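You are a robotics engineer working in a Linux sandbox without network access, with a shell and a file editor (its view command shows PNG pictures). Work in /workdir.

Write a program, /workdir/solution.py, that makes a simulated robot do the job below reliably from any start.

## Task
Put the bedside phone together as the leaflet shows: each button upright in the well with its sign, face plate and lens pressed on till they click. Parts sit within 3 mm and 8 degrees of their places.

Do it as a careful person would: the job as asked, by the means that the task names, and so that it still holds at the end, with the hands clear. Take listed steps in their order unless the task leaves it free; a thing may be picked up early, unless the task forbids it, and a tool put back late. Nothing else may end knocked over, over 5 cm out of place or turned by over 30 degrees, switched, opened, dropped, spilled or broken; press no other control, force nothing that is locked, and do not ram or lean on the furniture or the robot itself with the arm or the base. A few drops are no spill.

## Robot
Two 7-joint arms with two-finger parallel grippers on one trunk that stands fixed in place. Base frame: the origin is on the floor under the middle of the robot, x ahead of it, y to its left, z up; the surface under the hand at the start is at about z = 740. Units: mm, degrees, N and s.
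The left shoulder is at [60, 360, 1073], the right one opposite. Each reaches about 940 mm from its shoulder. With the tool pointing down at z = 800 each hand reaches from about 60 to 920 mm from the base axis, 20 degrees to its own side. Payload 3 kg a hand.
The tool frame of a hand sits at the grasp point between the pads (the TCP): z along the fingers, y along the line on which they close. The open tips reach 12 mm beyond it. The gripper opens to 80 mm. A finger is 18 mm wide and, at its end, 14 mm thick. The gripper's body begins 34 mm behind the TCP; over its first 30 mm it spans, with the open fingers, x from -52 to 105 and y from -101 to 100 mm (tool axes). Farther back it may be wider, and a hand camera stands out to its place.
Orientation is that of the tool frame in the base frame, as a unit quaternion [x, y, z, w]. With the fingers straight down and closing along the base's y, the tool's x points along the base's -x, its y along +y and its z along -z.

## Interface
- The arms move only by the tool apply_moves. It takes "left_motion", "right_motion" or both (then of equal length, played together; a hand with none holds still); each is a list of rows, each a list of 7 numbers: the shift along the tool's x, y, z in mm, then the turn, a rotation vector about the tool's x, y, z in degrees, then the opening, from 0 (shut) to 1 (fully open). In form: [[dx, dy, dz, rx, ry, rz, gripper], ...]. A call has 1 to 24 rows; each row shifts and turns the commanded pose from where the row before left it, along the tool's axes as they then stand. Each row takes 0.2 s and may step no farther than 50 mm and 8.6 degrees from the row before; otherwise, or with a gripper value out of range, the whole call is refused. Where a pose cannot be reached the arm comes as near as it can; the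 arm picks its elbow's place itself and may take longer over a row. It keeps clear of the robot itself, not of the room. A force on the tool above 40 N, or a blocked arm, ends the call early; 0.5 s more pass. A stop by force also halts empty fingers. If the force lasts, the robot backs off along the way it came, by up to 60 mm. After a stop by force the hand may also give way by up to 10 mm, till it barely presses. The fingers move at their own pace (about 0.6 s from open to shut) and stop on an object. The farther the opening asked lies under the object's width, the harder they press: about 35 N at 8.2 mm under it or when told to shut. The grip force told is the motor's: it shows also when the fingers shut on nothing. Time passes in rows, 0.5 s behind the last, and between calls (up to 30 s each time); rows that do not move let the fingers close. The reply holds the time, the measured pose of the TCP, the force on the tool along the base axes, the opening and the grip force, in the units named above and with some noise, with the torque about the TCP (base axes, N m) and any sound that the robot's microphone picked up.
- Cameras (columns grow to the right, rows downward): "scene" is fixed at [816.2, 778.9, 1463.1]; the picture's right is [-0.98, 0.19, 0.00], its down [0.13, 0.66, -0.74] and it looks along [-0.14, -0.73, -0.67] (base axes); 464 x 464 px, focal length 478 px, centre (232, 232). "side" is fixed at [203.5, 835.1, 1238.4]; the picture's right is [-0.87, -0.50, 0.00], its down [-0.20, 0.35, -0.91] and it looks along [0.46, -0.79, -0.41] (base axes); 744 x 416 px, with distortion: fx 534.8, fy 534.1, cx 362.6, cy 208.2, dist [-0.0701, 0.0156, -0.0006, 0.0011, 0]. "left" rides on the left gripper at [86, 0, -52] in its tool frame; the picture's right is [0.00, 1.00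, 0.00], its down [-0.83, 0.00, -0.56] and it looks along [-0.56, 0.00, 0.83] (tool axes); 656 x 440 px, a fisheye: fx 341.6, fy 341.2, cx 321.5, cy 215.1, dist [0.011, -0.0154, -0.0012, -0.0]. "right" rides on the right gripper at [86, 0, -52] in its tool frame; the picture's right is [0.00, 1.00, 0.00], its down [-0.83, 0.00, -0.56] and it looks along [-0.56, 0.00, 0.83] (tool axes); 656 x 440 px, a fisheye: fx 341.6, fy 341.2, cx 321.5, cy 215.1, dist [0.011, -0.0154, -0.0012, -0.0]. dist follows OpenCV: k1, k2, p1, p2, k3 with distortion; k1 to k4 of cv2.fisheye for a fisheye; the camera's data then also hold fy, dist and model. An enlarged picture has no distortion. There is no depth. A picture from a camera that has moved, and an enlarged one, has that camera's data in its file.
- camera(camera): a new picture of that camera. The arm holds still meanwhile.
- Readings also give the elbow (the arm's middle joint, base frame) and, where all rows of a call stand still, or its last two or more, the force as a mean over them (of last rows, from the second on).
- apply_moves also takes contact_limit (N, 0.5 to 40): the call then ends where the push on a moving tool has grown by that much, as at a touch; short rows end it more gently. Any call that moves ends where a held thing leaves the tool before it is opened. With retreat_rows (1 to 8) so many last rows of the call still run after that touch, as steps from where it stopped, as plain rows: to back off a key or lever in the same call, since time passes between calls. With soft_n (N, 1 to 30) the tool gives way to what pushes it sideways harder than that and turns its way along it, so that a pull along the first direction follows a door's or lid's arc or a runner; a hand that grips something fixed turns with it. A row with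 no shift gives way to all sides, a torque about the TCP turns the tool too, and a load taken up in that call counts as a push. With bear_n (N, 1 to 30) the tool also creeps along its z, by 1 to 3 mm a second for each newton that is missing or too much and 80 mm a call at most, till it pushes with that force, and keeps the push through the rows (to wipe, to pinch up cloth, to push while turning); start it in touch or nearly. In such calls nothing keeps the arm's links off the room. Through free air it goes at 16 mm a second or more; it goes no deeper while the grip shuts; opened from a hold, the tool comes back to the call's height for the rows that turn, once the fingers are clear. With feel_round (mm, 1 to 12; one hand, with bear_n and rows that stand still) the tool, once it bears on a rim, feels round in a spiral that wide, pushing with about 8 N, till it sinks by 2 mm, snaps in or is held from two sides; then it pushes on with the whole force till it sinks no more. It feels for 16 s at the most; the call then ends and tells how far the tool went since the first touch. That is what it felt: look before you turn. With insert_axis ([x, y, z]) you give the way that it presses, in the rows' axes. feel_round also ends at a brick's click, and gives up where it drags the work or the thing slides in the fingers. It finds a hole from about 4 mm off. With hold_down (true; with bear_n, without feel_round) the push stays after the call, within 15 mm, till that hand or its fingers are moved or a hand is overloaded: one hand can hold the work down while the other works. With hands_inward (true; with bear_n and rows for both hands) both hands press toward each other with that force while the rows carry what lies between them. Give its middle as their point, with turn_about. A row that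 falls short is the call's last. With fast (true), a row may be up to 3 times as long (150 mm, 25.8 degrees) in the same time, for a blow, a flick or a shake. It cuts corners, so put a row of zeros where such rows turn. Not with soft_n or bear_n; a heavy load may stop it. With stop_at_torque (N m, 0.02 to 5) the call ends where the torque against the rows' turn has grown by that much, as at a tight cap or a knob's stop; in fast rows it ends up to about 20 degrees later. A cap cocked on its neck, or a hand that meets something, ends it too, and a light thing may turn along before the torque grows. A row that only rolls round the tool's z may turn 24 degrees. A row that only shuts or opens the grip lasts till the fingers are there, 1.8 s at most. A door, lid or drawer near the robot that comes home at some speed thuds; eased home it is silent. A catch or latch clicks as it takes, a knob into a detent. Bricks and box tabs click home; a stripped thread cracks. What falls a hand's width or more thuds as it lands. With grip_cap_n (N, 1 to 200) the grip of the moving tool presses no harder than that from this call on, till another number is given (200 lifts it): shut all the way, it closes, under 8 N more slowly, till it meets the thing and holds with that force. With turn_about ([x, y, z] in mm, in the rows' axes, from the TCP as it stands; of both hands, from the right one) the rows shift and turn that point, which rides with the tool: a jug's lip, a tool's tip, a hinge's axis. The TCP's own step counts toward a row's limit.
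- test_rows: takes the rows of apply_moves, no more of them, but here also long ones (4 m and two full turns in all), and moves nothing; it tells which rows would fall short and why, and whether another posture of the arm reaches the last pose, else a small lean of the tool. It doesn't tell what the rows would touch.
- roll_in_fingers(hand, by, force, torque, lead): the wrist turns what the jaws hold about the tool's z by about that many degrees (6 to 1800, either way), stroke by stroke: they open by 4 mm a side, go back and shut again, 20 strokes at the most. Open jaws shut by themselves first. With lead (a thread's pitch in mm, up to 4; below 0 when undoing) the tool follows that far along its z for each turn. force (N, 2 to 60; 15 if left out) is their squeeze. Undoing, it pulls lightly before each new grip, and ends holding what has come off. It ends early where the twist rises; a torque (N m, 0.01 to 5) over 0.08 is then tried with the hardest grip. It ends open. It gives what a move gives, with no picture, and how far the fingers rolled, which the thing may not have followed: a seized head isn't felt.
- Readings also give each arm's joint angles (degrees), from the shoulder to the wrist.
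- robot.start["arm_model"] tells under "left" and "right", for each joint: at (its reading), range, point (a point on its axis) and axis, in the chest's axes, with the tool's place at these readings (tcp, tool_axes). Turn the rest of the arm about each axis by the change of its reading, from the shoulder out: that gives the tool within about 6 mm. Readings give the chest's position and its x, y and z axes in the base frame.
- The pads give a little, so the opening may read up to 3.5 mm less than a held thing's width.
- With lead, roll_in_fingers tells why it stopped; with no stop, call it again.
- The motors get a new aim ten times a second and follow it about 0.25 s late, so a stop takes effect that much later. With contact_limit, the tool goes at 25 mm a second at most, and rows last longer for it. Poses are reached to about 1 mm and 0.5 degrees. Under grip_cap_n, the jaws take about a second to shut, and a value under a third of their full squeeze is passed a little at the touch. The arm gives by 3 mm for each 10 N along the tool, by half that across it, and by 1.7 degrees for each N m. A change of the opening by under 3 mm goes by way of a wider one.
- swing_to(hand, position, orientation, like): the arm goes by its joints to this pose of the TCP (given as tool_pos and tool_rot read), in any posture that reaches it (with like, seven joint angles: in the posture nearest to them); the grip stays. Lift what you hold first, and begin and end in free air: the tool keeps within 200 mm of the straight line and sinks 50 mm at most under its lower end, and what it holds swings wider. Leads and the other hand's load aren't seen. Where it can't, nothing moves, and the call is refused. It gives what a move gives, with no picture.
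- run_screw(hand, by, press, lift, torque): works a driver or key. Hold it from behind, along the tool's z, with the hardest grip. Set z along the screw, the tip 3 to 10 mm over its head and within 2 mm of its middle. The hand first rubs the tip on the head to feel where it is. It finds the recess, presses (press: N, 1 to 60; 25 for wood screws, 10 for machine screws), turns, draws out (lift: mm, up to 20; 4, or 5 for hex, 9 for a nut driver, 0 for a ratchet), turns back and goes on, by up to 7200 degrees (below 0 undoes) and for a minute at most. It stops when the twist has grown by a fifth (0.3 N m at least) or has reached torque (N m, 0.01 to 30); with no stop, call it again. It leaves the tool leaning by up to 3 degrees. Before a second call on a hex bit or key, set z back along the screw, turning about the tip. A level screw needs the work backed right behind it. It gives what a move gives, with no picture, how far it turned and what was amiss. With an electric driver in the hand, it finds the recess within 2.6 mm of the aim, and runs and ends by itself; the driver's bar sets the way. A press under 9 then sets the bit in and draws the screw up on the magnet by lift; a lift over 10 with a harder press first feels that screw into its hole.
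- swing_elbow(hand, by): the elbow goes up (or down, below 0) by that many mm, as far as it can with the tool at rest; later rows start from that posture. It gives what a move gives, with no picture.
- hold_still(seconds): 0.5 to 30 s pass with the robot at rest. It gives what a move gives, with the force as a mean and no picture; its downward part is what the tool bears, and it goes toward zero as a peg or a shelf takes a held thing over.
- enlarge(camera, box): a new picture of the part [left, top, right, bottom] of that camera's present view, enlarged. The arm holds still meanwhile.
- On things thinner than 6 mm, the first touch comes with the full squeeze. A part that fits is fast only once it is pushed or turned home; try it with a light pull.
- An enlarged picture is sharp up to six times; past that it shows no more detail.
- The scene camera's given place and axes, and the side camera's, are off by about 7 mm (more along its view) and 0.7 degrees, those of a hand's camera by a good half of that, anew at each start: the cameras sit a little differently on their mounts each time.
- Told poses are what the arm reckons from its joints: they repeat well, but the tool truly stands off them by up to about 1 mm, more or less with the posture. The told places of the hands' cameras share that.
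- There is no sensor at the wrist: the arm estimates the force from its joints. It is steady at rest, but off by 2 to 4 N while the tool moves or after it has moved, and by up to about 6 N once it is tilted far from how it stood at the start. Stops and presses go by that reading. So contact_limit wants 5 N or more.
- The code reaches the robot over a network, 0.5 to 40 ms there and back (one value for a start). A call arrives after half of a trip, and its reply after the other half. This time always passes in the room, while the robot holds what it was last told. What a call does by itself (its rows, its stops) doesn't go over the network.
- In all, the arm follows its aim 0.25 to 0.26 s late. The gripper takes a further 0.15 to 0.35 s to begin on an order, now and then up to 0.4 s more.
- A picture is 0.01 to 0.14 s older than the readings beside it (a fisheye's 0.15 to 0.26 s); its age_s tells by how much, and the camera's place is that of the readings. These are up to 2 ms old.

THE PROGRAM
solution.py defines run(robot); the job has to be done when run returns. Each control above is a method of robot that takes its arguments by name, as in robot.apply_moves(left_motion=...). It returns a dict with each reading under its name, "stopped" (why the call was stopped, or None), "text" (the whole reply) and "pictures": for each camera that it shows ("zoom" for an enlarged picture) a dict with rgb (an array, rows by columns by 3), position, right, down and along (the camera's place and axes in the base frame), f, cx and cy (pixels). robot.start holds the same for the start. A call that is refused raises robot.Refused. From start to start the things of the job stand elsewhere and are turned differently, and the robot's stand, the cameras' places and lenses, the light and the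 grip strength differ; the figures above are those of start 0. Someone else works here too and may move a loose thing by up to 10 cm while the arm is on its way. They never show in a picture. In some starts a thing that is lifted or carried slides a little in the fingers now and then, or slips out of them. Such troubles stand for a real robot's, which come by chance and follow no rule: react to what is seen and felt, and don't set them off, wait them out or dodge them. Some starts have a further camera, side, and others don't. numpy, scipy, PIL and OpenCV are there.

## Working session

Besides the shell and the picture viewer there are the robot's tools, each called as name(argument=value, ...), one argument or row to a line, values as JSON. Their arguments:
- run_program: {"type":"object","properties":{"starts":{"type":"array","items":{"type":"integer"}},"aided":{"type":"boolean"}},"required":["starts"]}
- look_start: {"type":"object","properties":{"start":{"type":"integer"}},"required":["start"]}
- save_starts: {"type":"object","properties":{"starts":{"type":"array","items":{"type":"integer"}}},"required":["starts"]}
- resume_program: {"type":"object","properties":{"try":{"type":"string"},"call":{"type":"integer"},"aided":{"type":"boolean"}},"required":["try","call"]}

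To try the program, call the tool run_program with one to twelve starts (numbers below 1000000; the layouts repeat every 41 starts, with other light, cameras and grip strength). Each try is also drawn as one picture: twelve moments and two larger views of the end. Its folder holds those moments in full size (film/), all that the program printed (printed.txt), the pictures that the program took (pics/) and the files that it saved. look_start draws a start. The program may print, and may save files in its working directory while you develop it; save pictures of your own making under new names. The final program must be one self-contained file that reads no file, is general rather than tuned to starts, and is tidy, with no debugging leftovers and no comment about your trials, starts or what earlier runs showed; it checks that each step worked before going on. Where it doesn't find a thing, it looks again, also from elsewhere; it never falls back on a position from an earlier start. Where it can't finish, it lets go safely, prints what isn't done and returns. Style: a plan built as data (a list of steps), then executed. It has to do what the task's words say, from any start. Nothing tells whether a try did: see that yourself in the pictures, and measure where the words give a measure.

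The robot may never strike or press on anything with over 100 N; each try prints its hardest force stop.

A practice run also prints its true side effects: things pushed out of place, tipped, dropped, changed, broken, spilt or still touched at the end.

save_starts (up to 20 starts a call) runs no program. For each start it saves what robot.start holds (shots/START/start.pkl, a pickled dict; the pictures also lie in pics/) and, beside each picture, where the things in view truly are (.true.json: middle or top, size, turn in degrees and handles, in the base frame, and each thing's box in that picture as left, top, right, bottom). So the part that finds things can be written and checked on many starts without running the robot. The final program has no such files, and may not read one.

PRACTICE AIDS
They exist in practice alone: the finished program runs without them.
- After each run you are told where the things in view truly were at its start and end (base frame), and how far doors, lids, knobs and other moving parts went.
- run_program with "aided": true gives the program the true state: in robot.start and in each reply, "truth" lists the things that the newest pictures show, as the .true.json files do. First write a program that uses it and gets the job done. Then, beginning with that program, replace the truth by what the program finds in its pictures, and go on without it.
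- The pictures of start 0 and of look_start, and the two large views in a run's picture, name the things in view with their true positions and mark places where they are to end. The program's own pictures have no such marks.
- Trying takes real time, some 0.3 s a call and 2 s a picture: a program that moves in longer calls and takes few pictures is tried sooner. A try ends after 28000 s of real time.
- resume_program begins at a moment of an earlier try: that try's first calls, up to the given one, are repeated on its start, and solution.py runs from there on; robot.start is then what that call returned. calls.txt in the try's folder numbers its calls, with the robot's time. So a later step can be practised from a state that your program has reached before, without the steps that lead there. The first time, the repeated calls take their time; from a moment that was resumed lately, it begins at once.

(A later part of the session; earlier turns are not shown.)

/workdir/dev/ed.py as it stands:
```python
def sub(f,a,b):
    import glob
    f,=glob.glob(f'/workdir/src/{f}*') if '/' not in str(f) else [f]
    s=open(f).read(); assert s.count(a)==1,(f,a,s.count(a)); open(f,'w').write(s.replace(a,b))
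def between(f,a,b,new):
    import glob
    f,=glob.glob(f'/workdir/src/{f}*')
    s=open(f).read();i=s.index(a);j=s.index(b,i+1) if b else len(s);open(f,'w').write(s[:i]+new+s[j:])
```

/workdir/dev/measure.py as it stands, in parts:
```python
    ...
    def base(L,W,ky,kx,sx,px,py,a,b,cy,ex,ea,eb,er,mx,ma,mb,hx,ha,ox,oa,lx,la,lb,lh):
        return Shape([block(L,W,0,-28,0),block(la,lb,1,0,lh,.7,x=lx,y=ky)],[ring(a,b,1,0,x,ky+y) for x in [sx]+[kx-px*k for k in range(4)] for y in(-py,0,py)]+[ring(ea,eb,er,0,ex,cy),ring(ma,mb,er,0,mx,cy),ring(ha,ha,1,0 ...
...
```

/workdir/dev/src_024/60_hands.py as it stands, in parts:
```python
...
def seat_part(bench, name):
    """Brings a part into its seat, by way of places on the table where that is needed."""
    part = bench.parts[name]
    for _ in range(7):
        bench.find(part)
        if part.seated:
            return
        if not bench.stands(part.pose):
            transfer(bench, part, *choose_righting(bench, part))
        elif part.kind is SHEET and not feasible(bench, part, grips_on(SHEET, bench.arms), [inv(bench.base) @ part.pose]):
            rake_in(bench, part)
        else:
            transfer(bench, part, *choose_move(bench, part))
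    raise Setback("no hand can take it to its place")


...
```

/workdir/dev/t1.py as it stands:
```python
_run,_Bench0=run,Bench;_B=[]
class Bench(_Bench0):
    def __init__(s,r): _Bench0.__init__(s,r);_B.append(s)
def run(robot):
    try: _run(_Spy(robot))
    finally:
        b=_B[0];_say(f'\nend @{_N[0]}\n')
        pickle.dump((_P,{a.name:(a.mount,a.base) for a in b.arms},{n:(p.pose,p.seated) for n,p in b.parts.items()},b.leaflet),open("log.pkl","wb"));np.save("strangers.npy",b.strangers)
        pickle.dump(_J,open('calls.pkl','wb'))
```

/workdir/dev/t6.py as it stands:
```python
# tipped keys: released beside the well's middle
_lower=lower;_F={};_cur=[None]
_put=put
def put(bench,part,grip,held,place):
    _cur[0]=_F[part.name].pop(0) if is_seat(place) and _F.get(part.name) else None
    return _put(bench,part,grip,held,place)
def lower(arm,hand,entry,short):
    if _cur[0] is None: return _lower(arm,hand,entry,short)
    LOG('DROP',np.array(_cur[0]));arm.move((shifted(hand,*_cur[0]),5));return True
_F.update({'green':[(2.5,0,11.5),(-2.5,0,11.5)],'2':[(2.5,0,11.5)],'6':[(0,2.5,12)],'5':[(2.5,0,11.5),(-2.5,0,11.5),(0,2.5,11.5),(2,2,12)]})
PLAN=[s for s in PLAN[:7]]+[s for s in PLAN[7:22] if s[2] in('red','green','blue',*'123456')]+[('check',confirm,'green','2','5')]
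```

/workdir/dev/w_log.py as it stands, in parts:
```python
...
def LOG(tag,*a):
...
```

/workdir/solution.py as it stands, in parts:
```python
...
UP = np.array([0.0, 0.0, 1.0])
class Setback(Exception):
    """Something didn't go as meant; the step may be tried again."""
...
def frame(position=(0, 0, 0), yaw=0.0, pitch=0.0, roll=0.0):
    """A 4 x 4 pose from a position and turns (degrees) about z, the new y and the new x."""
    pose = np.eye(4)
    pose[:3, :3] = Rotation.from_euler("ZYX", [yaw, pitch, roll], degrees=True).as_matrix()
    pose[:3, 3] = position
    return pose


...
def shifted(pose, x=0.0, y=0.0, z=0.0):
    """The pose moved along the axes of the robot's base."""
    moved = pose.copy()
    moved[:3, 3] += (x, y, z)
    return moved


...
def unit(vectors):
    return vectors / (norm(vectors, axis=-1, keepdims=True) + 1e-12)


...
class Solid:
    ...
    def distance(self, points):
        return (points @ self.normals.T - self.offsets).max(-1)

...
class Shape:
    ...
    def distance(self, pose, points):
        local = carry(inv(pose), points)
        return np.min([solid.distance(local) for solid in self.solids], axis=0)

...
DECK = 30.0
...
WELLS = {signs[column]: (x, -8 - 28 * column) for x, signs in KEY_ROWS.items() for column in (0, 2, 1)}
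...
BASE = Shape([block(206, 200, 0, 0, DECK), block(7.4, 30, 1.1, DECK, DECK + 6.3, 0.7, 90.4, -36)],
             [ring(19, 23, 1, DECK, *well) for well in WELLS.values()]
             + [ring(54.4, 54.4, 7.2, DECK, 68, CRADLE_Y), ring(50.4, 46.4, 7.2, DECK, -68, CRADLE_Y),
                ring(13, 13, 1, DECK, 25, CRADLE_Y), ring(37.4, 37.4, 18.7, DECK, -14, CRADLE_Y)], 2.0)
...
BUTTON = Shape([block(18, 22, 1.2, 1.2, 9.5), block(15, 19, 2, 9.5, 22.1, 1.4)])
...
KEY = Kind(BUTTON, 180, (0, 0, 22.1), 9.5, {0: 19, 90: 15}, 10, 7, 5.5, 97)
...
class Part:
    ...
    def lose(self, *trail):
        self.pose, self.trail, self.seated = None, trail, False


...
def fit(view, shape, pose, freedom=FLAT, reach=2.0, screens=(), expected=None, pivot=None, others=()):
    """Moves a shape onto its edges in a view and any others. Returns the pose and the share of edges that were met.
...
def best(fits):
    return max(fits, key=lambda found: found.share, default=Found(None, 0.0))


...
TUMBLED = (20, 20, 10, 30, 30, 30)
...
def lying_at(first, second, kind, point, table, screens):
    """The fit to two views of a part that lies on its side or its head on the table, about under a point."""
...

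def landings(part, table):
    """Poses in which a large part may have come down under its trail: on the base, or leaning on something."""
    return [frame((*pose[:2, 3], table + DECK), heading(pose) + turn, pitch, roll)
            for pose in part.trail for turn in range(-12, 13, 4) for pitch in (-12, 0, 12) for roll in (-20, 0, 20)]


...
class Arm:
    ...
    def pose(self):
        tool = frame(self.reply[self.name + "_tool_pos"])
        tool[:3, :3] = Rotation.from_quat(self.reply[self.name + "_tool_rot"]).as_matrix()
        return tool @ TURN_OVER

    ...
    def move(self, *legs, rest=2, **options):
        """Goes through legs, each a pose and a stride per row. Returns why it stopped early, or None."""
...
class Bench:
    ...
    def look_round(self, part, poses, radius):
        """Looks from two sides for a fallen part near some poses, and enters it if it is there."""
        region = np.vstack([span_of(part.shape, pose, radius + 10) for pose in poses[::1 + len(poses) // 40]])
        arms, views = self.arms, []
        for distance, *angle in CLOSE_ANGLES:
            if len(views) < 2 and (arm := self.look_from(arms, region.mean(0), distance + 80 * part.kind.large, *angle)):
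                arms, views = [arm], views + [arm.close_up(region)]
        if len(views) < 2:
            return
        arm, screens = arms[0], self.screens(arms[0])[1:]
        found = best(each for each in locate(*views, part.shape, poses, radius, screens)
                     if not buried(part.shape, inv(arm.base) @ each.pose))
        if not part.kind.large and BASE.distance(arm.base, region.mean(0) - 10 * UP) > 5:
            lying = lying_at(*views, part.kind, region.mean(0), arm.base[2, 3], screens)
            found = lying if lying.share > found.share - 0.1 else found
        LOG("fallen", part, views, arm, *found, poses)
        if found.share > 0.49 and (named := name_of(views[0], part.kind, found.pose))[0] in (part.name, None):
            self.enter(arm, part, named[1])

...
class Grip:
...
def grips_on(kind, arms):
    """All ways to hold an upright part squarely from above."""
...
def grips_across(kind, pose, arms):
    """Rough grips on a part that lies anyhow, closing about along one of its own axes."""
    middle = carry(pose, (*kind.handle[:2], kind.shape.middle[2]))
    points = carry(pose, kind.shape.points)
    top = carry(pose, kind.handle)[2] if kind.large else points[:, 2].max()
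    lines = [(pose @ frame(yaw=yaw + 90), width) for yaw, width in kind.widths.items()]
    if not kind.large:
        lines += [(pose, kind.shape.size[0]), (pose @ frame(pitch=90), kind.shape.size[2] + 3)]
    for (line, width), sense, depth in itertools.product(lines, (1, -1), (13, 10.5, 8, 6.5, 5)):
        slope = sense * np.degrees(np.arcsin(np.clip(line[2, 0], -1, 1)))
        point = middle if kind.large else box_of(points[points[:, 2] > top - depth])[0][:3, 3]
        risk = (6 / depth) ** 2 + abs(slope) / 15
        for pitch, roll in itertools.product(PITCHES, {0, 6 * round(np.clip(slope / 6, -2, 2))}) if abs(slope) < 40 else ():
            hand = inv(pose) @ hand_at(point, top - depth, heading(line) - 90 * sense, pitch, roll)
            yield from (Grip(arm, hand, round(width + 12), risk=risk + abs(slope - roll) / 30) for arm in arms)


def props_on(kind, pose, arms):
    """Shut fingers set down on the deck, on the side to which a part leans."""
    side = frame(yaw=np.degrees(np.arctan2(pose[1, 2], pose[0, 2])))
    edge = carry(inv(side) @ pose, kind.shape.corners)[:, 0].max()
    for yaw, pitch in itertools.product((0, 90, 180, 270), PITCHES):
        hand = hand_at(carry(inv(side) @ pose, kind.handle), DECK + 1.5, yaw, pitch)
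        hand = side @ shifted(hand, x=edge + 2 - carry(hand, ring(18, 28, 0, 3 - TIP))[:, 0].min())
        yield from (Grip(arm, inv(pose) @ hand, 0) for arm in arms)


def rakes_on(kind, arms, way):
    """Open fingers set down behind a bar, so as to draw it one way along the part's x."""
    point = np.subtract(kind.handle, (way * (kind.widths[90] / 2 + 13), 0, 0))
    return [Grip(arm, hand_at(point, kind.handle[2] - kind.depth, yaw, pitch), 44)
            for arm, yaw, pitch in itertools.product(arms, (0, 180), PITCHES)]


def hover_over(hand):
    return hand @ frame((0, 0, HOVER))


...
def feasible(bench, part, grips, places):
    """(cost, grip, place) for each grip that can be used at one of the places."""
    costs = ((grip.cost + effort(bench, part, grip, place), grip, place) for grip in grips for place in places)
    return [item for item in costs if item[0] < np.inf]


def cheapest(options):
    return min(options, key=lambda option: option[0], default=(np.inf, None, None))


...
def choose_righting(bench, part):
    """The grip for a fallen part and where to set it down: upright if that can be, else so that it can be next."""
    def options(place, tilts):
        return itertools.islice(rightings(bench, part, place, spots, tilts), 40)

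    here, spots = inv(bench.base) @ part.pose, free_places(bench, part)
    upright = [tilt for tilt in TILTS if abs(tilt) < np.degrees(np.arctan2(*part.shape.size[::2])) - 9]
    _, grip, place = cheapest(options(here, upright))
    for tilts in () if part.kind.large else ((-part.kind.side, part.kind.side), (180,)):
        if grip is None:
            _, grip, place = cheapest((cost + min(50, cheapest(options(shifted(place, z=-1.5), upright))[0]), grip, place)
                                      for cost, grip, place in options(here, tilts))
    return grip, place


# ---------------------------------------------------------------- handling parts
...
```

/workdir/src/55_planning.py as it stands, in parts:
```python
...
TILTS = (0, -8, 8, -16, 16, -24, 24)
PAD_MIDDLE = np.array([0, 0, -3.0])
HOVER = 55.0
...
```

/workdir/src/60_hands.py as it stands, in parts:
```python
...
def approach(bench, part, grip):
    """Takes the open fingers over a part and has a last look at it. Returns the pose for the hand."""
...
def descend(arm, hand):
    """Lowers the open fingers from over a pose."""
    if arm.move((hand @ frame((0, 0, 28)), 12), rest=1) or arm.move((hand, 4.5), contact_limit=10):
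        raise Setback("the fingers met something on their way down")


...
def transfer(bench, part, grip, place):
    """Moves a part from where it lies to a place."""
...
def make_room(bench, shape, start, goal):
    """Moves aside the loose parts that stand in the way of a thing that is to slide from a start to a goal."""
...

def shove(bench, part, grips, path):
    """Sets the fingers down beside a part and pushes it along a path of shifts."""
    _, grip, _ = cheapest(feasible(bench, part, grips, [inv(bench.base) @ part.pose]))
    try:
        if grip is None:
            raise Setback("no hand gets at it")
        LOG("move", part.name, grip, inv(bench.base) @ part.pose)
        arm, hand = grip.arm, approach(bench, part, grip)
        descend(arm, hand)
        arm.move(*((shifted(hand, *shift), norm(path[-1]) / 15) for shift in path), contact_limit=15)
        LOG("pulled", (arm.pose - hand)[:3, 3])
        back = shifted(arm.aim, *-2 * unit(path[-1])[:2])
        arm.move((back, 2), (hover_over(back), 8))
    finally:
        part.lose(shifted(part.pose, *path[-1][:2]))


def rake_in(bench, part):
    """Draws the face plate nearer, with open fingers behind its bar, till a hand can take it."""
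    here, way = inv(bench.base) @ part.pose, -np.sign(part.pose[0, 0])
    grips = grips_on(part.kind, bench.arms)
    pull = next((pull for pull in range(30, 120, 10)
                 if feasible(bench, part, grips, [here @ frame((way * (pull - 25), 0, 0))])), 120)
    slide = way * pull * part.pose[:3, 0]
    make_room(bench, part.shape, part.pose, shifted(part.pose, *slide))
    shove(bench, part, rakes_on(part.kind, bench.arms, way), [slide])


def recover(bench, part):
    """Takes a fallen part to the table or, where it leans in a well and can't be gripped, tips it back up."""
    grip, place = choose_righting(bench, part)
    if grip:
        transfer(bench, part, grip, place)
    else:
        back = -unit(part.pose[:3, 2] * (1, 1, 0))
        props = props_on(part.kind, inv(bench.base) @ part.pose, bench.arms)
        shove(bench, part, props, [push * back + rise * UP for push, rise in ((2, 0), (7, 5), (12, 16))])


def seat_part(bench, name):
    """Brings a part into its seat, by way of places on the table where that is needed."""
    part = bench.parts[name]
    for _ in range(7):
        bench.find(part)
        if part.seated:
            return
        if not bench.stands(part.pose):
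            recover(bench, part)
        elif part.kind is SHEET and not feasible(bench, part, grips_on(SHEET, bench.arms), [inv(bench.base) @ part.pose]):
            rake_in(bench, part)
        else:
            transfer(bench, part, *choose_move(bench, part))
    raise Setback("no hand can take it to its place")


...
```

```bash
cd /workdir && cat dev/ed.py && python - <<'E'
import sys;sys.path.insert(0,'dev')
from ed import *
between('55','def props_on','def rakes_on','')
sub('55','(13, 10.5, 8, 6.5, 5))','(13, 10.5, 8, 6.5, 5, 4, 3.3))')
sub('55','''for cost, grip, place in options(here, tilts))
    return grip, place''','''for cost, grip, place in options(here, tilts))
    if grip is None:
        raise Setback("no hand can pick it up")
    return grip, place''')
between('60','def shove','def seat_part','''def rake_in(bench, part):
    """Draws the face plate nearer, with open fingers behind its bar, till a hand can take it."""
    here, way = inv(bench.base) @ part.pose, -np.sign(part.pose[0, 0])
    grips = grips_on(part.kind, bench.arms)
    pull = next((pull for pull in range(30, 120, 10)
                 if feasible(bench, part, grips, [here @ frame((way * (pull - 25), 0, 0))])), 120)
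    slide = way * pull * part.pose[:3, 0]
    make_room(bench, part.shape, part.pose, shifted(part.pose, *slide))
    _, grip, _ = cheapest(feasible(bench, part, rakes_on(part.kind, bench.arms, way), [here]))
    if grip is None:
        raise Setback("no hand gets at it")
    LOG("move", part.name, grip, here)
    try:
        arm, hand = grip.arm, approach(bench, part, grip)
        descend(arm, hand)
        arm.move((shifted(hand, *slide), 4), contact_limit=15)
        LOG("pulled", (arm.pose - hand)[:3, 3])
        back = shifted(arm.aim, *-2 * unit(slide))
        arm.move((back, 2), (hover_over(back), 8))
    finally:
        part.lose(shifted(part.pose, *slide))


''')
sub('60','            recover(bench, part)\n','            transfer(bench, part, *choose_righting(bench, part))\n')
sub('38','def landings(','''def tipped_at(first, second, point, base, screens):
    """The fit to two views of a key that has tipped over in the well nearest to a point."""
    well = min((base @ frame((*well, DECK + 4)) for well in WELLS.values()), key=lambda well: norm(well[:3, 3] - point))
    poses = [well @ frame(yaw=side) @ frame((shift, 0, 0), 0, tilt) @ frame(yaw=-side) @ frame(-BUTTON.middle)
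             for side in range(0, 360, 90) for shift in (1, 2, 3) for tilt in (40, 52)]
    return best(fit(first, BUTTON, pose, TUMBLED, 2.0, screens, others=[second]) for pose in poses)


def landings(''')
sub('50','''        if not part.kind.large and BASE.distance(arm.base, region.mean(0) - 10 * UP) > 5:
            lying = lying_at(*views, part.kind, region.mean(0), arm.base[2, 3], screens)
            found = lying if lying.share > found.share - 0.1 else found
''','''        likely = found
        if not part.kind.large and BASE.distance(arm.base, region.mean(0) - 10 * UP) > 5:
            likely = lying_at(*views, part.kind, region.mean(0), arm.base[2, 3], screens)
        elif part.kind is KEY:
            likely = tipped_at(*views, region.mean(0), arm.base, screens)
        found = likely if likely.share > found.share - 0.1 else found
''')
E
grep -n "def rake_in" -A22 dev/src_024/60_hands.py; grep -n "def rakes_on\|def seat_part\|def props" src/*; (cat src/*.py dev/w_log.py dev/t1.py dev/t6.py) > solution.py; python -c "import solution"
```

```text
def sub(f,a,b):
    import glob
    f,=glob.glob(f'/workdir/src/{f}*') if '/' not in str(f) else [f]
    s=open(f).read(); assert s.count(a)==1,(f,a,s.count(a)); open(f,'w').write(s.replace(a,b))
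def between(f,a,b,new):
    import glob
    f,=glob.glob(f'/workdir/src/{f}*')
    s=open(f).read();i=s.index(a);j=s.index(b,i+1) if b else len(s);open(f,'w').write(s[:i]+new+s[j:])
159:def rake_in(bench, part):
160-    """Draws the face plate nearer, with open fingers behind its bar, till a hand can take it."""
161-    here, way = inv(bench.base) @ part.pose, -np.sign(part.pose[0, 0])
162-    grips = grips_on(part.kind, bench.arms)
163-    pull = next((pull for pull in range(30, 120, 10)
164-                 if feasible(bench, part, grips, [here @ frame((way * (pull - 25), 0, 0))])), 120)
165-    slide = frame((way * pull, 0, 0))
166-    make_room(bench, part.shape, part.pose, part.pose @ slide)
167-    _, rake, _ = cheapest(feasible(bench, part, rakes_on(part.kind, bench.arms, way), [here]))
168-    if rake is None:
169-        raise Setback("no hand reaches it")
170-    LOG("move", part.name, rake, here)
171-    try:
172-        descend(rake.arm, approach(bench, part, rake))
173-        part.pose = part.pose @ slide
174-        rake.arm.move((part.pose @ rake.hand, 4), contact_limit=15)
175-        LOG("pulled", pull)
176-    finally:
177-        rake.arm.move((hover_over(shifted(rake.arm.aim, *-3 * way * part.pose[:3, 0])), 8))
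178-        part.lose(part.pose)
179-
180-
181-def seat_part(bench, name):
src/55_planning.py:75:def rakes_on(kind, arms, way):
src/60_hands.py:188:def seat_part(bench, name):
```

run_program(
  starts=[46,48,44],
)

```text
start 46: the program ran to its end; ended at 288 s after 170 calls; force stops 0; side effects: none; picture: runs/027_start46/film.png
truly, at the start (base frame, mm): one button middle [667.0, -327.0, 751.0], turned 7.0 degrees; two button middle [920.0, -243.0, 751.0], turned -72.0 degrees; three button middle [543.0, -145.0, 751.0], turned -102.0 degrees; four button middle [616.0, -113.0, 751.0], turned 34.0 degrees; five button middle [577.0, 130.0, 751.0], turned 29.0 degrees; six button middle [644.0, -260.0, 751.0], turned 32.0 degrees; seven button middle [704.0, -453.0, 751.0], turned -160.0 degrees; eight button middle [779.0, -251.0, 751.0], turned 70.0 degrees; nine button middle [790.0, -162.0, 751.0], turned -65.0 degrees; star button middle [670.0, -124.0, 751.0], turned -141.0 degrees; zero button middle [608.0, -336.0, 751.0], turned -33.0 degrees; hash button middle [609.0, -209.0, 751.0], turned 49.0 degrees; red service button middle [552.0, -62.0, 751.0], turned -77.0 degrees; green service button middle [848.0, -153.0, 751.0], turned 156.0 degrees; blue service button middle [828.0, -273.0, 751.0], turned -106.0 degrees; hook plunger middle [573.0, 266.0, 752.0], turned -25.0 degrees
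truly, at the end (base frame, mm): one button middle [667.0, -327.0, 751.0], turned 7.0 degrees; two button middle [920.0, -243.0, 751.0], turned -72.0 degrees; three button middle [543.0, -145.0, 751.0], turned -102.0 degrees; four button middle [616.0, -113.0, 751.0], turned 34.0 degrees; five button middle [577.0, 130.0, 751.0], turned 29.0 degrees; six button middle [644.0, -260.0, 751.0], turned 32.0 degrees; seven button middle [704.0, -453.0, 751.0], turned -160.0 degrees; eight button middle [779.0, -251.0, 751.0], turned 70.0 degrees; nine button middle [790.0, -162.0, 751.0], turned -65.0 degrees; star button middle [670.0, -124.0, 751.0], turned -141.0 degrees; zero button middle [608.0, -336.0, 751.0], turned -33.0 degrees; hash button middle [609.0, -209.0, 751.0], turned 49.0 degrees; red service button middle [833.0, 12.0, 771.0], turned 90.0 degrees; green service button middle [835.0, -16.0, 773.0], turned -90.0 degrees; blue service button middle [833.0, -44.0, 771.0], turned -90.0 degrees; hook plunger middle [573.0, 266.0, 752.0], turned -25.0 degrees
put button green in its well: the fingers didn't get it
put button green in its well: no hand can pick it up
put button green in its well: no hand can pick it up
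put button green in its well: no hand can pick it up
not done: put button green in its well
not done: put button 1 in its well
not done: put button 3 in its well
not done: put button 2 in its well
not done: put button 4 in its well
not done: put button 6 in its well
not done: put button 5 in its well
not done: check

start 48: the program ran to its end; ended at 338 s after 192 calls; force stops 0; side effects: none; picture: runs/027_start48/film.png
truly, at the start (base frame, mm): one button middle [529.0, 12.0, 751.0], turned 9.0 degrees; two button middle [760.0, -185.0, 751.0], turned 141.0 degrees; three button middle [645.0, -8.0, 751.0], turned 7.0 degrees; four button middle [817.0, -98.0, 751.0], turned -66.0 degrees; five button middle [771.0, -124.0, 751.0], turned 175.0 degrees; six button middle [676.0, -293.0, 751.0], turned -8.0 degrees; seven button middle [636.0, -125.0, 751.0], turned 173.0 degrees; eight button middle [721.0, -133.0, 751.0], turned -34.0 degrees; nine button middle [804.0, -169.0, 751.0], turned 175.0 degrees; star button middle [631.0, -48.0, 751.0], turned -45.0 degrees; zero button middle [719.0, -282.0, 751.0], turned 105.0 degrees; hash button middle [630.0, -272.0, 751.0], turned -22.0 degrees; red service button middle [575.0, -52.0, 751.0], turned 75.0 degrees; green service button middle [582.0, 48.0, 751.0], turned -5.0 degrees; blue service button middle [685.0, -191.0, 751.0], turned 148.0 degrees; hook plunger middle [633.0, 138.0, 752.0], turned -180.0 degrees
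truly, at the end (base frame, mm): one button middle [529.0, 12.0, 751.0], turned 9.0 degrees; two button middle [760.0, -185.0, 751.0], turned 141.0 degrees; three button middle [645.0, -8.0, 751.0], turned 7.0 degrees; four button middle [817.0, -98.0, 751.0], turned -66.0 degrees; five button middle [771.0, -124.0, 751.0], turned 175.0 degrees; six button middle [676.0, -293.0, 751.0], turned -8.0 degrees; seven button middle [636.0, -125.0, 751.0], turned 173.0 degrees; eight button middle [721.0, -133.0, 751.0], turned -34.0 degrees; nine button middle [804.0, -169.0, 751.0], turned 175.0 degrees; star button middle [631.0, -48.0, 751.0], turned -45.0 degrees; zero button middle [719.0, -282.0, 751.0], turned 105.0 degrees; hash button middle [630.0, -272.0, 751.0], turned -22.0 degrees; red service button middle [833.0, 112.0, 771.0], turned -90.0 degrees; green service button middle [834.0, 84.0, 774.0], turned 90.0 degrees; blue service button middle [833.0, 57.0, 771.0], turned -91.0 degrees; hook plunger middle [633.0, 138.0, 752.0], turned -180.0 degrees
put button green in its well: the fingers didn't get it
put button green in its well: no hand can pick it up
put button green in its well: no hand can pick it up
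put button green in its well: no hand can pick it up
not done: put button green in its well
not done: put button 1 in its well
not done: put button 3 in its well
not done: put button 2 in its well
not done: put button 4 in its well
not done: put button 6 in its well
not done: put button 5 in its well
not done: check

start 44: the program ran to its end; ended at 262 s after 157 calls; force stops 0; side effects: none; picture: runs/027_start44/film.png
truly, at the start (base frame, mm): one button middle [575.0, -206.0, 751.0], turned 124.0 degrees; two button middle [740.0, -47.0, 751.0], turned -169.0 degrees; three button middle [723.0, -127.0, 751.0], turned 104.0 degrees; four button middle [876.0, -130.0, 751.0], turned -33.0 degrees; five button middle [501.0, 156.0, 751.0], turned -163.0 degrees; six button middle [563.0, 118.0, 751.0], turned -79.0 degrees; seven button middle [638.0, -67.0, 751.0], turned 162.0 degrees; eight button middle [673.0, -266.0, 751.0], turned 80.0 degrees; nine button middle [517.0, 226.0, 751.0], turned 72.0 degrees; star button middle [755.0, -225.0, 751.0], turned 40.0 degrees; zero button middle [543.0, -309.0, 751.0], turned 13.0 degrees; hash button middle [503.0, -66.0, 751.0], turned -164.0 degrees; red service button middle [560.0, -120.0, 751.0], turned -16.0 degrees; green service button middle [579.0, 47.0, 751.0], turned -41.0 degrees; blue service button middle [678.0, -190.0, 751.0], turned 123.0 degrees; hook plunger middle [559.0, 157.0, 752.0], turned -29.0 degrees
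truly, at the end (base frame, mm): one button middle [575.0, -206.0, 751.0], turned 124.0 degrees; two button middle [740.0, -47.0, 751.0], turned -169.0 degrees; three button middle [723.0, -127.0, 751.0], turned 104.0 degrees; four button middle [876.0, -130.0, 751.0], turned -33.0 degrees; five button middle [501.0, 156.0, 751.0], turned -163.0 degrees; six button middle [563.0, 118.0, 751.0], turned -79.0 degrees; seven button middle [638.0, -67.0, 751.0], turned 162.0 degrees; eight button middle [673.0, -266.0, 751.0], turned 80.0 degrees; nine button middle [517.0, 226.0, 751.0], turned 72.0 degrees; star button middle [755.0, -225.0, 751.0], turned 40.0 degrees; zero button middle [543.0, -309.0, 751.0], turned 13.0 degrees; hash button middle [503.0, -66.0, 751.0], turned -164.0 degrees; red service button middle [783.0, 112.0, 771.0], turned -90.0 degrees; green service button middle [785.0, 84.0, 773.0], turned -90.0 degrees; blue service button middle [783.0, 56.0, 771.0], turned -90.0 degrees; hook plunger middle [559.0, 157.0, 752.0], turned -29.0 degrees
put button green in its well: no hand can pick it up
put button green in its well: no hand can pick it up
put button green in its well: no hand can pick it up
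put button green in its well: no hand can pick it up
not done: put button green in its well
not done: put button 1 in its well
not done: put button 3 in its well
not done: put button 2 in its well
not done: put button 4 in its well
not done: put button 6 in its well
not done: put button 5 in its well
not done: check
```

```bash
cd /workdir; for s in 46 48 44; do echo "=== $s"; tail -n +2 runs/027_start$s/log.txt | sed -E 's/(pick|held|base|seat)(#[0-9]+ [0-9.]+)\[[^]]*\]/\1\2/g' | cut -c1-300; done
```

```text
=== 46
red @61 r [180 30] w19 pick#0 0.89 grip 18.20 held#1 0.75 base#2 0.71 down 0 [0.3 0.8 0.6] seat#3 0.82
blue @74 r [-0 -20] w19 pick#4 0.88 grip 18.20 held#5 0.67 base#6 0.80 down 0 [0.1 0.2 0.1] seat#7 0.82
green @87 r [0 -20] w19 pick#8 0.84 grip 17.90 held#9 0.72 base#10 0.70 DROP [2.5 0.0 11.5] seat#11 0.41 seat#12 0.42 fallen#13 0.76[55 -36 34] lean 45
green @108 r [-0 16] wNone STAGE[-195 -60] pick#14 0.87 grip 17.90 down 0 [0.3 0.1 -0.1] n:green.69
green @121 r [180 30] w19 pick#15 0.89 grip 17.90 held#16 0.71 base#17 0.57 DROP [-2.5 0.0 11.5] seat#18 0.48 seat#19 0.43 fallen#20 0.55[58 -36 37] lean 57
green @144 r [90 53] wNone STAGE[-60 -210] pick#21 0.76 grip 0.00 !! the fingers didn't get it rebase 0.75 seat#22 0.46 fallen#23 0.74[60 -35 34] lean 53 !! no hand can pick it up rebase 0.74 !! no hand can pick it up rebase 0.74 !! no hand can pick it up
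end @170
=== 48
red @63 l [0 -20] w19 pick#0 0.74 grip 18.30 held#1 0.74 base#2 0.75 down 0 [0.3 0.2 0.5] seat#3 0.80
blue @78 r [135 0] w19 STAGE[-105 -315] pick#4 0.84 grip 18.30 held#5 0.78 down 0 [0.3 -0.2 0.2] seat#6 0.82
blue @91 l [180 20] w19 pick#7 0.91 grip 18.30 held#8 0.79 base#9 0.68 down 0 [-0.3 -0.3 1.1] seat#10 0.81
green @105 l [180 20] w19 pick#11 0.86 grip 17.90 held#12 0.77 base#13 0.60 DROP [2.5 0.0 11.5] seat#14 0.42 seat#15 0.37 fallen#16 0.79[55 -36 34] lean 43
green @127 l [-0 18] wNone STAGE[-180 -75] pick#17 0.84 grip 17.90 down 0 [-0.6 -0.4 0.0] n:green.71
green @140 l [180 20] w19 pick#18 0.88 grip 0.00 !! the fingers didn't get it rebase 0.81 n:green.72
green @152 l [-45 30] w15 STAGE[-180 -75] pick#19 0.87 grip 14.30 held#20 0.85 down 0 [-0.1 0.4 -0.0] seat#21 0.84
green @164 l [180 20] w19 pick#22 0.87 grip 17.90 held#23 0.77 base#24 0.64 DROP [-2.5 0.0 11.5] seat#25 0.49 seat#26 0.46 fallen#27 0.75[60 -36 34] lean 56 !! no hand can pick it up rebase 0.78 !! no hand can pick it up rebase 0.78 !! no hand can pick it up
end @192
=== 44
red @66 l [180 0] w19 pick#0 0.83 grip 18.00 held#1 0.78 base#2 0.66 down 0 [0.1 0.1 0.1] seat#3 0.80
blue @78 r [180 20] w19 pick#4 0.81 grip 18.00 held#5 0.82 base#6 0.65 down 0 [0.2 0.3 0.8] seat#7 0.75
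green @93 l [-90 0] w15 pick#8 0.86 grip 14.00 held#9 0.76 base#10 0.67 DROP [2.5 0.0 11.5] seat#11 0.43 seat#12 0.49 fallen#13 0.80[56 -35 35] lean 53
green @116 l [-45 33] wNone STAGE[-180 -105] pick#14 0.82 grip 17.60 down 0 [0.4 -0.5 1.3] n:green.66
green @129 l [-90 -10] w15 pick#15 0.80 grip 14.00 held#16 0.75 base#17 0.68 DROP [-2.5 0.0 11.5] seat#18 0.35 seat#19 0.43 fallen#20 0.53[60 -35 33] lean 52 !! no hand can pick it up rebase 0.73 !! no hand can pick it up rebase 0.73 !! no hand can pick it up rebase 0.73 !! no hand can pick it up
end @157
```

```bash
cd /workdir && python - <<'E'
import sys;sys.path.insert(0,'dev')
from ed import *
sub('55','(13, 10.5, 8, 6.5, 5, 4, 3.3))','PINCH_DEPTHS)')
sub('55','PAD_MIDDLE = np','PINCH_DEPTHS = (13, 10.5, 8, 6.5, 5, 4, 3.2, 2.5)\nPAD_MIDDLE = np')
sub('55','''    if grip is None:
        raise Setback("no hand can pick it up")''','''    if grip is None:
        part.lose(part.pose)
        raise Setback("no hand can pick it up")''')
E
dev/mk; python -c "import solution"; rm -rf dev/src_028; cp -r src dev/src_028
```

```text
(no output)
```

run_program(
  starts=[20,21,22,23,24,25,49,46],
)

```text
start 20: the program ran to its end; ended at 834 s after 509 calls; force stops 0; side effects: none; picture: runs/028_start20/film.png
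truly, at the start (base frame, mm): one button middle [290.0, -156.0, 751.0], turned 135.0 degrees; two button middle [390.0, -186.0, 751.0], turned 148.0 degrees; three button middle [387.0, -279.0, 751.0], turned -152.0 degrees; four button middle [312.0, 78.0, 751.0], turned -111.0 degrees; five button middle [650.0, -260.0, 751.0], turned 12.0 degrees; six button middle [464.0, -314.0, 751.0], turned -104.0 degrees; seven button middle [503.0, -119.0, 751.0], turned 123.0 degrees; eight button middle [477.0, -194.0, 751.0], turned 75.0 degrees; nine button middle [262.0, 62.0, 751.0], turned -17.0 degrees; star button middle [248.0, -114.0, 751.0], turned 176.0 degrees; zero button middle [517.0, -261.0, 751.0], turned -138.0 degrees; hash button middle [288.0, -243.0, 751.0], turned 29.0 degrees; red service button middle [430.0, -135.0, 751.0], turned -89.0 degrees; green service button middle [341.0, -309.0, 751.0], turned 148.0 degrees; blue service button middle [561.0, -345.0, 751.0], turned -125.0 degrees; hook plunger middle [302.0, 149.0, 752.0], turned -114.0 degrees
truly, at the end (base frame, mm): one button middle [473.0, 12.0, 771.0], turned -90.0 degrees; two button middle [473.0, -16.0, 771.0], turned -90.0 degrees; three button middle [473.0, -43.0, 771.0], turned -90.0 degrees; four button middle [449.0, 12.0, 771.0], turned -90.0 degrees; five button middle [449.0, -16.0, 771.0], turned -90.0 degrees; six button middle [449.0, -43.0, 771.0], turned -90.0 degrees; seven button middle [425.0, 12.0, 771.0], turned -89.0 degrees; eight button middle [425.0, -15.0, 771.0], turned -89.0 degrees; nine button middle [425.0, -43.0, 771.0], turned -90.0 degrees; star button middle [402.0, 13.0, 771.0], turned 90.0 degrees; zero button middle [401.0, -16.0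, 771.0], turned -90.0 degrees; hash button middle [401.0, -43.0, 771.0], turned 90.0 degrees; red service button middle [533.0, 13.0, 771.0], turned -90.0 degrees; green service button middle [533.0, -15.0, 771.0], turned -90.0 degrees; blue service button middle [533.0, -43.0, 771.0], turned -89.0 degrees; hook plunger middle [500.0, 84.0, 770.0], turned -90.0 degrees
put button 9 in its well: it isn't where it was
lay the handset in its cradle: the left hand didn't get where it was sent
lay the handset in its cradle: the left hand didn't get where it was sent
lay the handset in its cradle: the left hand didn't get where it was sent
lay the handset in its cradle: the left hand didn't get where it was sent
not done: lay the handset in its cradle
not done: check the finished phone

start 21: the program ran to its end; ended at 644 s after 391 calls; force stops 0; side effects: none; picture: runs/028_start21/film.png
truly, at the start (base frame, mm): one button middle [716.0, -213.0, 751.0], turned 44.0 degrees; two button middle [513.0, 65.0, 751.0], turned 45.0 degrees; three button middle [569.0, -40.0, 751.0], turned 164.0 degrees; four button middle [746.0, -395.0, 751.0], turned -67.0 degrees; five button middle [687.0, -265.0, 751.0], turned -119.0 degrees; six button middle [546.0, 16.0, 751.0], turned -81.0 degrees; seven button middle [687.0, -122.0, 751.0], turned -132.0 degrees; eight button middle [522.0, -342.0, 751.0], turned 137.0 degrees; nine button middle [596.0, -193.0, 751.0], turned -122.0 degrees; star button middle [546.0, -193.0, 751.0], turned 113.0 degrees; zero button middle [798.0, -270.0, 751.0], turned -153.0 degrees; hash button middle [641.0, -187.0, 751.0], turned 121.0 degrees; red service button middle [553.0, -133.0, 751.0], turned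 64.0 degrees; green service button middle [587.0, -395.0, 751.0], turned -7.0 degrees; blue service button middle [899.0, -246.0, 751.0], turned 179.0 degrees; hook plunger middle [587.0, 99.0, 752.0], turned -5.0 degrees
truly, at the end (base frame, mm): one button middle [724.0, 12.0, 771.0], turned -90.0 degrees; two button middle [723.0, -16.0, 771.0], turned -91.0 degrees; three button middle [723.0, -44.0, 771.0], turned -90.0 degrees; four button middle [699.0, 12.0, 771.0], turned -91.0 degrees; five button middle [699.0, -16.0, 771.0], turned -90.0 degrees; six button middle [700.0, -44.0, 771.0], turned -90.0 degrees; seven button middle [676.0, 12.0, 771.0], turned -90.0 degrees; eight button middle [675.0, -16.0, 771.0], turned -91.0 degrees; nine button middle [675.0, -44.0, 771.0], turned -90.0 degrees; star button middle [651.0, 12.0, 771.0], turned -90.0 degrees; zero button middle [651.0, -16.0, 771.0], turned -89.0 degrees; hash button middle [652.0, -44.0, 771.0], turned -90.0 degrees; red service button middle [783.0, 12.0, 771.0], turned -90.0 degrees; green service button middle [783.0, -16.0, 771.0], turned -90.0 degrees; blue service button middle [783.0, -44.0, 771.0], turned -90.0 degrees; hook plunger middle [750.0, 84.0, 770.0], turned 0.0 degrees

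start 22: the program ran to its end; ended at 723 s after 409 calls; force stops 0; side effects: phone handset on the floor; picture: runs/028_start22/film.png
truly, at the start (base frame, mm): one button middle [528.0, -261.0, 751.0], turned 13.0 degrees; two button middle [668.0, -130.0, 751.0], turned -49.0 degrees; three button middle [776.0, -191.0, 751.0], turned 138.0 degrees; four button middle [711.0, -68.0, 751.0], turned -114.0 degrees; five button middle [488.0, -38.0, 751.0], turned -162.0 degrees; six button middle [451.0, 21.0, 751.0], turned -94.0 degrees; seven button middle [559.0, -349.0, 751.0], turned 93.0 degrees; eight button middle [689.0, -344.0, 751.0], turned -20.0 degrees; nine button middle [831.0, -313.0, 751.0], turned 63.0 degrees; star button middle [529.0, -222.0, 751.0], turned 20.0 degrees; zero button middle [582.0, -218.0, 751.0], turned 127.0 degrees; hash button middle [483.0, -127.0, 751.0], turned 68.0 degrees; red service button middle [757.0, -97.0, 751.0], turned -12.0 degrees; green service button middle [482.0, 272.0, 751.0], turned 11.0 degrees; blue service button middle [538.0, -5.0, 751.0], turned 93.0 degrees; hook plunger middle [796.0, 193.0, 752.0], turned -104.0 degrees
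truly, at the end (base frame, mm): one button middle [672.0, 62.0, 771.0], turned -90.0 degrees; two button middle [673.0, 35.0, 771.0], turned -90.0 degrees; three button middle [673.0, 6.0, 771.0], turned -89.0 degrees; four button middle [649.0, 62.0, 771.0], turned -90.0 degrees; five button middle [648.0, 35.0, 771.0], turned -90.0 degrees; six button middle [649.0, 6.0, 771.0], turned -90.0 degrees; seven button middle [625.0, 63.0, 771.0], turned -90.0 degrees; eight button middle [625.0, 35.0, 771.0], turned -90.0 degrees; nine button middle [625.0, 6.0, 771.0], turned -90.0 degrees; star button middle [600.0, 63.0, 771.0], turned -90.0 degrees; zero button middle [601.0, 34.0, 771.0], turned -88.0 degrees; hash button middle [601.0, 6.0, 771.0], turned -89.0 degrees; red service button middle [733.0, 63.0, 771.0], turned -90.0 degrees; green service button middle [733.0, 35.0, 771.0], turned 90.0 degrees; blue service button middle [732.0, 6.0, 771.0], turned 90.0 degrees; hook plunger middle [700.0, 134.0, 770.0], turned -90.0 degrees
lay the handset in its cradle: stopped in row 12 (left hand): the held thing left the tool; the commanded pose is now the measured one
lay the handset in its cradle: it wasn't found
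not done: lay the handset in its cradle
not done: check the finished phone

start 23: the program ran to its end; ended at 699 s after 402 calls; force stops 0; side effects: none; picture: runs/028_start23/film.png
truly, at the start (base frame, mm): one button middle [593.0, -49.0, 751.0], turned -89.0 degrees; two button middle [569.0, -160.0, 751.0], turned 39.0 degrees; three button middle [607.0, -239.0, 751.0], turned -93.0 degrees; four button middle [478.0, -306.0, 751.0], turned -9.0 degrees; five button middle [476.0, -43.0, 751.0], turned -148.0 degrees; six button middle [433.0, 117.0, 751.0], turned -155.0 degrees; seven button middle [441.0, 172.0, 751.0], turned 166.0 degrees; eight button middle [519.0, -314.0, 751.0], turned 79.0 degrees; nine button middle [433.0, 58.0, 751.0], turned 170.0 degrees; star button middle [425.0, -27.0, 751.0], turned -165.0 degrees; zero button middle [796.0, -140.0, 751.0], turned 31.0 degrees; hash button middle [476.0, 75.0, 751.0], turned 63.0 degrees; red service button middle [771.0, -194.0, 751.0], turned 88.0 degrees; green service button middle [541.0, -109.0, 751.0], turned -83.0 degrees; blue service button middle [449.0, 13.0, 751.0], turned 112.0 degrees; hook plunger middle [482.0, 141.0, 752.0], turned 160.0 degrees
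truly, at the end (base frame, mm): one button middle [623.0, 112.0, 771.0], turned -90.0 degrees; two button middle [623.0, 84.0, 771.0], turned -90.0 degrees; three button middle [623.0, 57.0, 771.0], turned -90.0 degrees; four button middle [599.0, 112.0, 771.0], turned -90.0 degrees; five button middle [599.0, 84.0, 771.0], turned -90.0 degrees; six button middle [599.0, 56.0, 771.0], turned -90.0 degrees; seven button middle [575.0, 113.0, 771.0], turned -90.0 degrees; eight button middle [575.0, 84.0, 771.0], turned -90.0 degrees; nine button middle [575.0, 56.0, 771.0], turned -90.0 degrees; star button middle [551.0, 112.0, 771.0], turned -90.0 degrees; zero button middle [551.0, 84.0, 771.0], turned -90.0 degrees; hash button middle [551.0, 56.0, 771.0], turned 90.0 degrees; red service button middle [683.0, 112.0, 771.0], turned 90.0 degrees; green service button middle [683.0, 85.0, 771.0], turned 90.0 degrees; blue service button middle [683.0, 56.0, 771.0], turned -90.0 degrees; hook plunger middle [650.0, 184.0, 770.0], turned -180.0 degrees
put button 7 in its well: it isn't where it was

start 24: the program ran to its end; ended at 754 s after 435 calls; force stops 0; side effects: none; picture: runs/028_start24/film.png
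truly, at the start (base frame, mm): one button middle [775.0, -130.0, 751.0], turned 26.0 degrees; two button middle [720.0, -214.0, 751.0], turned -16.0 degrees; three button middle [616.0, -198.0, 751.0], turned -22.0 degrees; four button middle [561.0, 166.0, 751.0], turned -123.0 degrees; five button middle [612.0, -252.0, 751.0], turned 34.0 degrees; six button middle [739.0, -309.0, 751.0], turned -174.0 degrees; seven button middle [819.0, -245.0, 751.0], turned -153.0 degrees; eight button middle [605.0, -138.0, 751.0], turned -79.0 degrees; nine button middle [545.0, -163.0, 751.0], turned -34.0 degrees; star button middle [716.0, -90.0, 751.0], turned -154.0 degrees; zero button middle [511.0, -24.0, 751.0], turned 93.0 degrees; hash button middle [579.0, 118.0, 751.0], turned -170.0 degrees; red service button middle [766.0, -61.0, 751.0], turned 83.0 degrees; green service button middle [590.0, -337.0, 751.0], turned -95.0 degrees; blue service button middle [575.0, -16.0, 751.0], turned 51.0 degrees; hook plunger middle [623.0, -69.0, 752.0], turned -118.0 degrees
truly, at the end (base frame, mm): one button middle [724.0, 62.0, 771.0], turned -90.0 degrees; two button middle [724.0, 34.0, 771.0], turned -90.0 degrees; three button middle [724.0, 7.0, 771.0], turned -90.0 degrees; four button middle [700.0, 62.0, 771.0], turned -90.0 degrees; five button middle [699.0, 34.0, 771.0], turned -90.0 degrees; six button middle [700.0, 6.0, 771.0], turned -90.0 degrees; seven button middle [675.0, 62.0, 771.0], turned -89.0 degrees; eight button middle [675.0, 34.0, 771.0], turned -90.0 degrees; nine button middle [676.0, 6.0, 771.0], turned -90.0 degrees; star button middle [652.0, 62.0, 771.0], turned -90.0 degrees; zero button middle [652.0, 34.0, 771.0], turned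 -90.0 degrees; hash button middle [652.0, 6.0, 771.0], turned -90.0 degrees; red service button middle [784.0, 63.0, 771.0], turned -90.0 degrees; green service button middle [783.0, 34.0, 771.0], turned 90.0 degrees; blue service button middle [783.0, 7.0, 771.0], turned -89.0 degrees; hook plunger middle [750.0, 134.0, 770.0], turned -180.0 degrees
put button green in its well: stopped in row 10 (right hand): the held thing left the tool; the commanded pose is now the measured one
lay the handset in its cradle: stopped in row 10 (left hand): the held thing left the tool; the commanded pose is now the measured one

start 25: the program ran to its end; ended at 608 s after 364 calls; force stops 0; side effects: none; picture: runs/028_start25/film.png
truly, at the start (base frame, mm): one button middle [613.0, -16.0, 751.0], turned 30.0 degrees; two button middle [722.0, 18.0, 751.0], turned -42.0 degrees; three button middle [630.0, -91.0, 751.0], turned 72.0 degrees; four button middle [542.0, 173.0, 751.0], turned -119.0 degrees; five button middle [648.0, -237.0, 751.0], turned -4.0 degrees; six button middle [596.0, -258.0, 751.0], turned -157.0 degrees; seven button middle [768.0, -242.0, 751.0], turned 143.0 degrees; eight button middle [542.0, 106.0, 751.0], turned -51.0 degrees; nine button middle [835.0, -159.0, 751.0], turned -59.0 degrees; star button middle [718.0, -285.0, 751.0], turned 80.0 degrees; zero button middle [643.0, -155.0, 751.0], turned 22.0 degrees; hash button middle [592.0, -215.0, 751.0], turned -67.0 degrees; red service button middle [565.0, -125.0, 751.0], turned 7.0 degrees; green service button middle [524.0, 286.0, 751.0], turned 111.0 degrees; blue service button middle [811.0, 27.0, 751.0], turned 87.0 degrees; hook plunger middle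 [550.0, 45.0, 752.0], turned -15.0 degrees
truly, at the end (base frame, mm): one button middle [723.0, 163.0, 771.0], turned -91.0 degrees; two button middle [723.0, 134.0, 771.0], turned -90.0 degrees; three button middle [722.0, 107.0, 771.0], turned -89.0 degrees; four button middle [699.0, 162.0, 771.0], turned -90.0 degrees; five button middle [699.0, 134.0, 771.0], turned -90.0 degrees; six button middle [698.0, 107.0, 771.0], turned -90.0 degrees; seven button middle [674.0, 163.0, 771.0], turned -90.0 degrees; eight button middle [674.0, 134.0, 771.0], turned -90.0 degrees; nine button middle [674.0, 107.0, 771.0], turned -90.0 degrees; star button middle [651.0, 162.0, 771.0], turned -89.0 degrees; zero button middle [651.0, 134.0, 771.0], turned -90.0 degrees; hash button middle [651.0, 106.0, 771.0], turned -91.0 degrees; red service button middle [782.0, 162.0, 771.0], turned -90.0 degrees; green service button middle [783.0, 135.0, 771.0], turned 89.0 degrees; blue service button middle [783.0, 107.0, 771.0], turned 90.0 degrees; hook plunger middle [749.0, 234.0, 770.0], turned -90.0 degrees
put button blue in its well: it isn't where it was

start 49: the program ran to its end; ended at 748 s after 429 calls; force stops 0; side effects: none; picture: runs/028_start49/film.png
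truly, at the start (base frame, mm): one button middle [554.0, -278.0, 751.0], turned 99.0 degrees; two button middle [637.0, -280.0, 751.0], turned -89.0 degrees; three button middle [666.0, -399.0, 751.0], turned -86.0 degrees; four button middle [776.0, -113.0, 751.0], turned -138.0 degrees; five button middle [558.0, -174.0, 751.0], turned 133.0 degrees; six button middle [697.0, -179.0, 751.0], turned 30.0 degrees; seven button middle [647.0, -64.0, 751.0], turned -169.0 degrees; eight button middle [576.0, -17.0, 751.0], turned 73.0 degrees; nine button middle [864.0, -245.0, 751.0], turned -32.0 degrees; star button middle [866.0, -182.0, 751.0], turned 13.0 degrees; zero button middle [688.0, -133.0, 751.0], turned -167.0 degrees; hash button middle [777.0, -69.0, 751.0], turned -114.0 degrees; red service button middle [847.0, -119.0, 751.0], turned -133.0 degrees; green service button middle [802.0, -274.0, 751.0], turned 132.0 degrees; blue service button middle [709.0, -355.0, 751.0], turned -19.0 degrees; hook plunger middle [614.0, -15.0, 752.0], turned -20.0 degrees
truly, at the end (base frame, mm): one button middle [773.0, 62.0, 771.0], turned -90.0 degrees; two button middle [773.0, 34.0, 771.0], turned -90.0 degrees; three button middle [773.0, 6.0, 771.0], turned -90.0 degrees; four button middle [749.0, 62.0, 771.0], turned -90.0 degrees; five button middle [749.0, 34.0, 771.0], turned -90.0 degrees; six button middle [749.0, 6.0, 771.0], turned -90.0 degrees; seven button middle [725.0, 62.0, 771.0], turned -90.0 degrees; eight button middle [725.0, 34.0, 771.0], turned -89.0 degrees; nine button middle [725.0, 6.0, 771.0], turned -90.0 degrees; star button middle [701.0, 62.0, 771.0], turned 91.0 degrees; zero button middle [701.0, 34.0, 771.0],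 turned -90.0 degrees; hash button middle [701.0, 6.0, 771.0], turned -90.0 degrees; red service button middle [833.0, 62.0, 771.0], turned -90.0 degrees; green service button middle [833.0, 34.0, 771.0], turned -90.0 degrees; blue service button middle [833.0, 6.0, 771.0], turned 90.0 degrees; hook plunger middle [800.0, 134.0, 770.0], turned -90.0 degrees
put button red in its well: it isn't where it was

start 46: the program ran to its end; ended at 735 s after 419 calls; force stops 0; side effects: none; picture: runs/028_start46/film.png
truly, at the start (base frame, mm): one button middle [667.0, -327.0, 751.0], turned 7.0 degrees; two button middle [920.0, -243.0, 751.0], turned -72.0 degrees; three button middle [543.0, -145.0, 751.0], turned -102.0 degrees; four button middle [616.0, -113.0, 751.0], turned 34.0 degrees; five button middle [577.0, 130.0, 751.0], turned 29.0 degrees; six button middle [644.0, -260.0, 751.0], turned 32.0 degrees; seven button middle [704.0, -453.0, 751.0], turned -160.0 degrees; eight button middle [779.0, -251.0, 751.0], turned 70.0 degrees; nine button middle [790.0, -162.0, 751.0], turned -65.0 degrees; star button middle [670.0, -124.0, 751.0], turned -141.0 degrees; zero button middle [608.0, -336.0, 751.0], turned -33.0 degrees; hash button middle [609.0, -209.0, 751.0], turned 49.0 degrees; red service button middle [552.0, -62.0, 751.0], turned -77.0 degrees; green service button middle [848.0, -153.0, 751.0], turned 156.0 degrees; blue service button middle [828.0, -273.0, 751.0], turned -106.0 degrees; hook plunger middle [573.0, 266.0, 752.0], turned -25.0 degrees
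truly, at the end (base frame, mm): one button middle [775.0, 10.0, 771.0], turned -91.0 degrees; two button middle [775.0, -18.0, 771.0], turned -90.0 degrees; three button middle [775.0, -45.0, 771.0], turned -91.0 degrees; four button middle [751.0, 10.0, 771.0], turned -90.0 degrees; five button middle [751.0, -17.0, 771.0], turned -90.0 degrees; six button middle [750.0, -45.0, 771.0], turned -91.0 degrees; seven button middle [727.0, 11.0, 771.0], turned -91.0 degrees; eight button middle [727.0, -17.0, 771.0], turned -91.0 degrees; nine button middle [726.0, -45.0, 771.0], turned -90.0 degrees; star button middle [703.0, 11.0, 771.0], turned -89.0 degrees; zero button middle [703.0, -17.0, 771.0], turned -91.0 degrees; hash button middle [702.0, -45.0, 771.0], turned -90.0 degrees; red service button middle [835.0, 10.0, 771.0], turned -91.0 degrees; green service button middle [835.0, -18.0, 771.0], turned 90.0 degrees; blue service button middle [835.0, -46.0, 771.0], turned -90.0 degrees; hook plunger middle [802.0, 83.0, 770.0], turned 179.0 degrees
put button red in its well: it isn't where it was
lay the face plate on: it has slipped in the fingers
```

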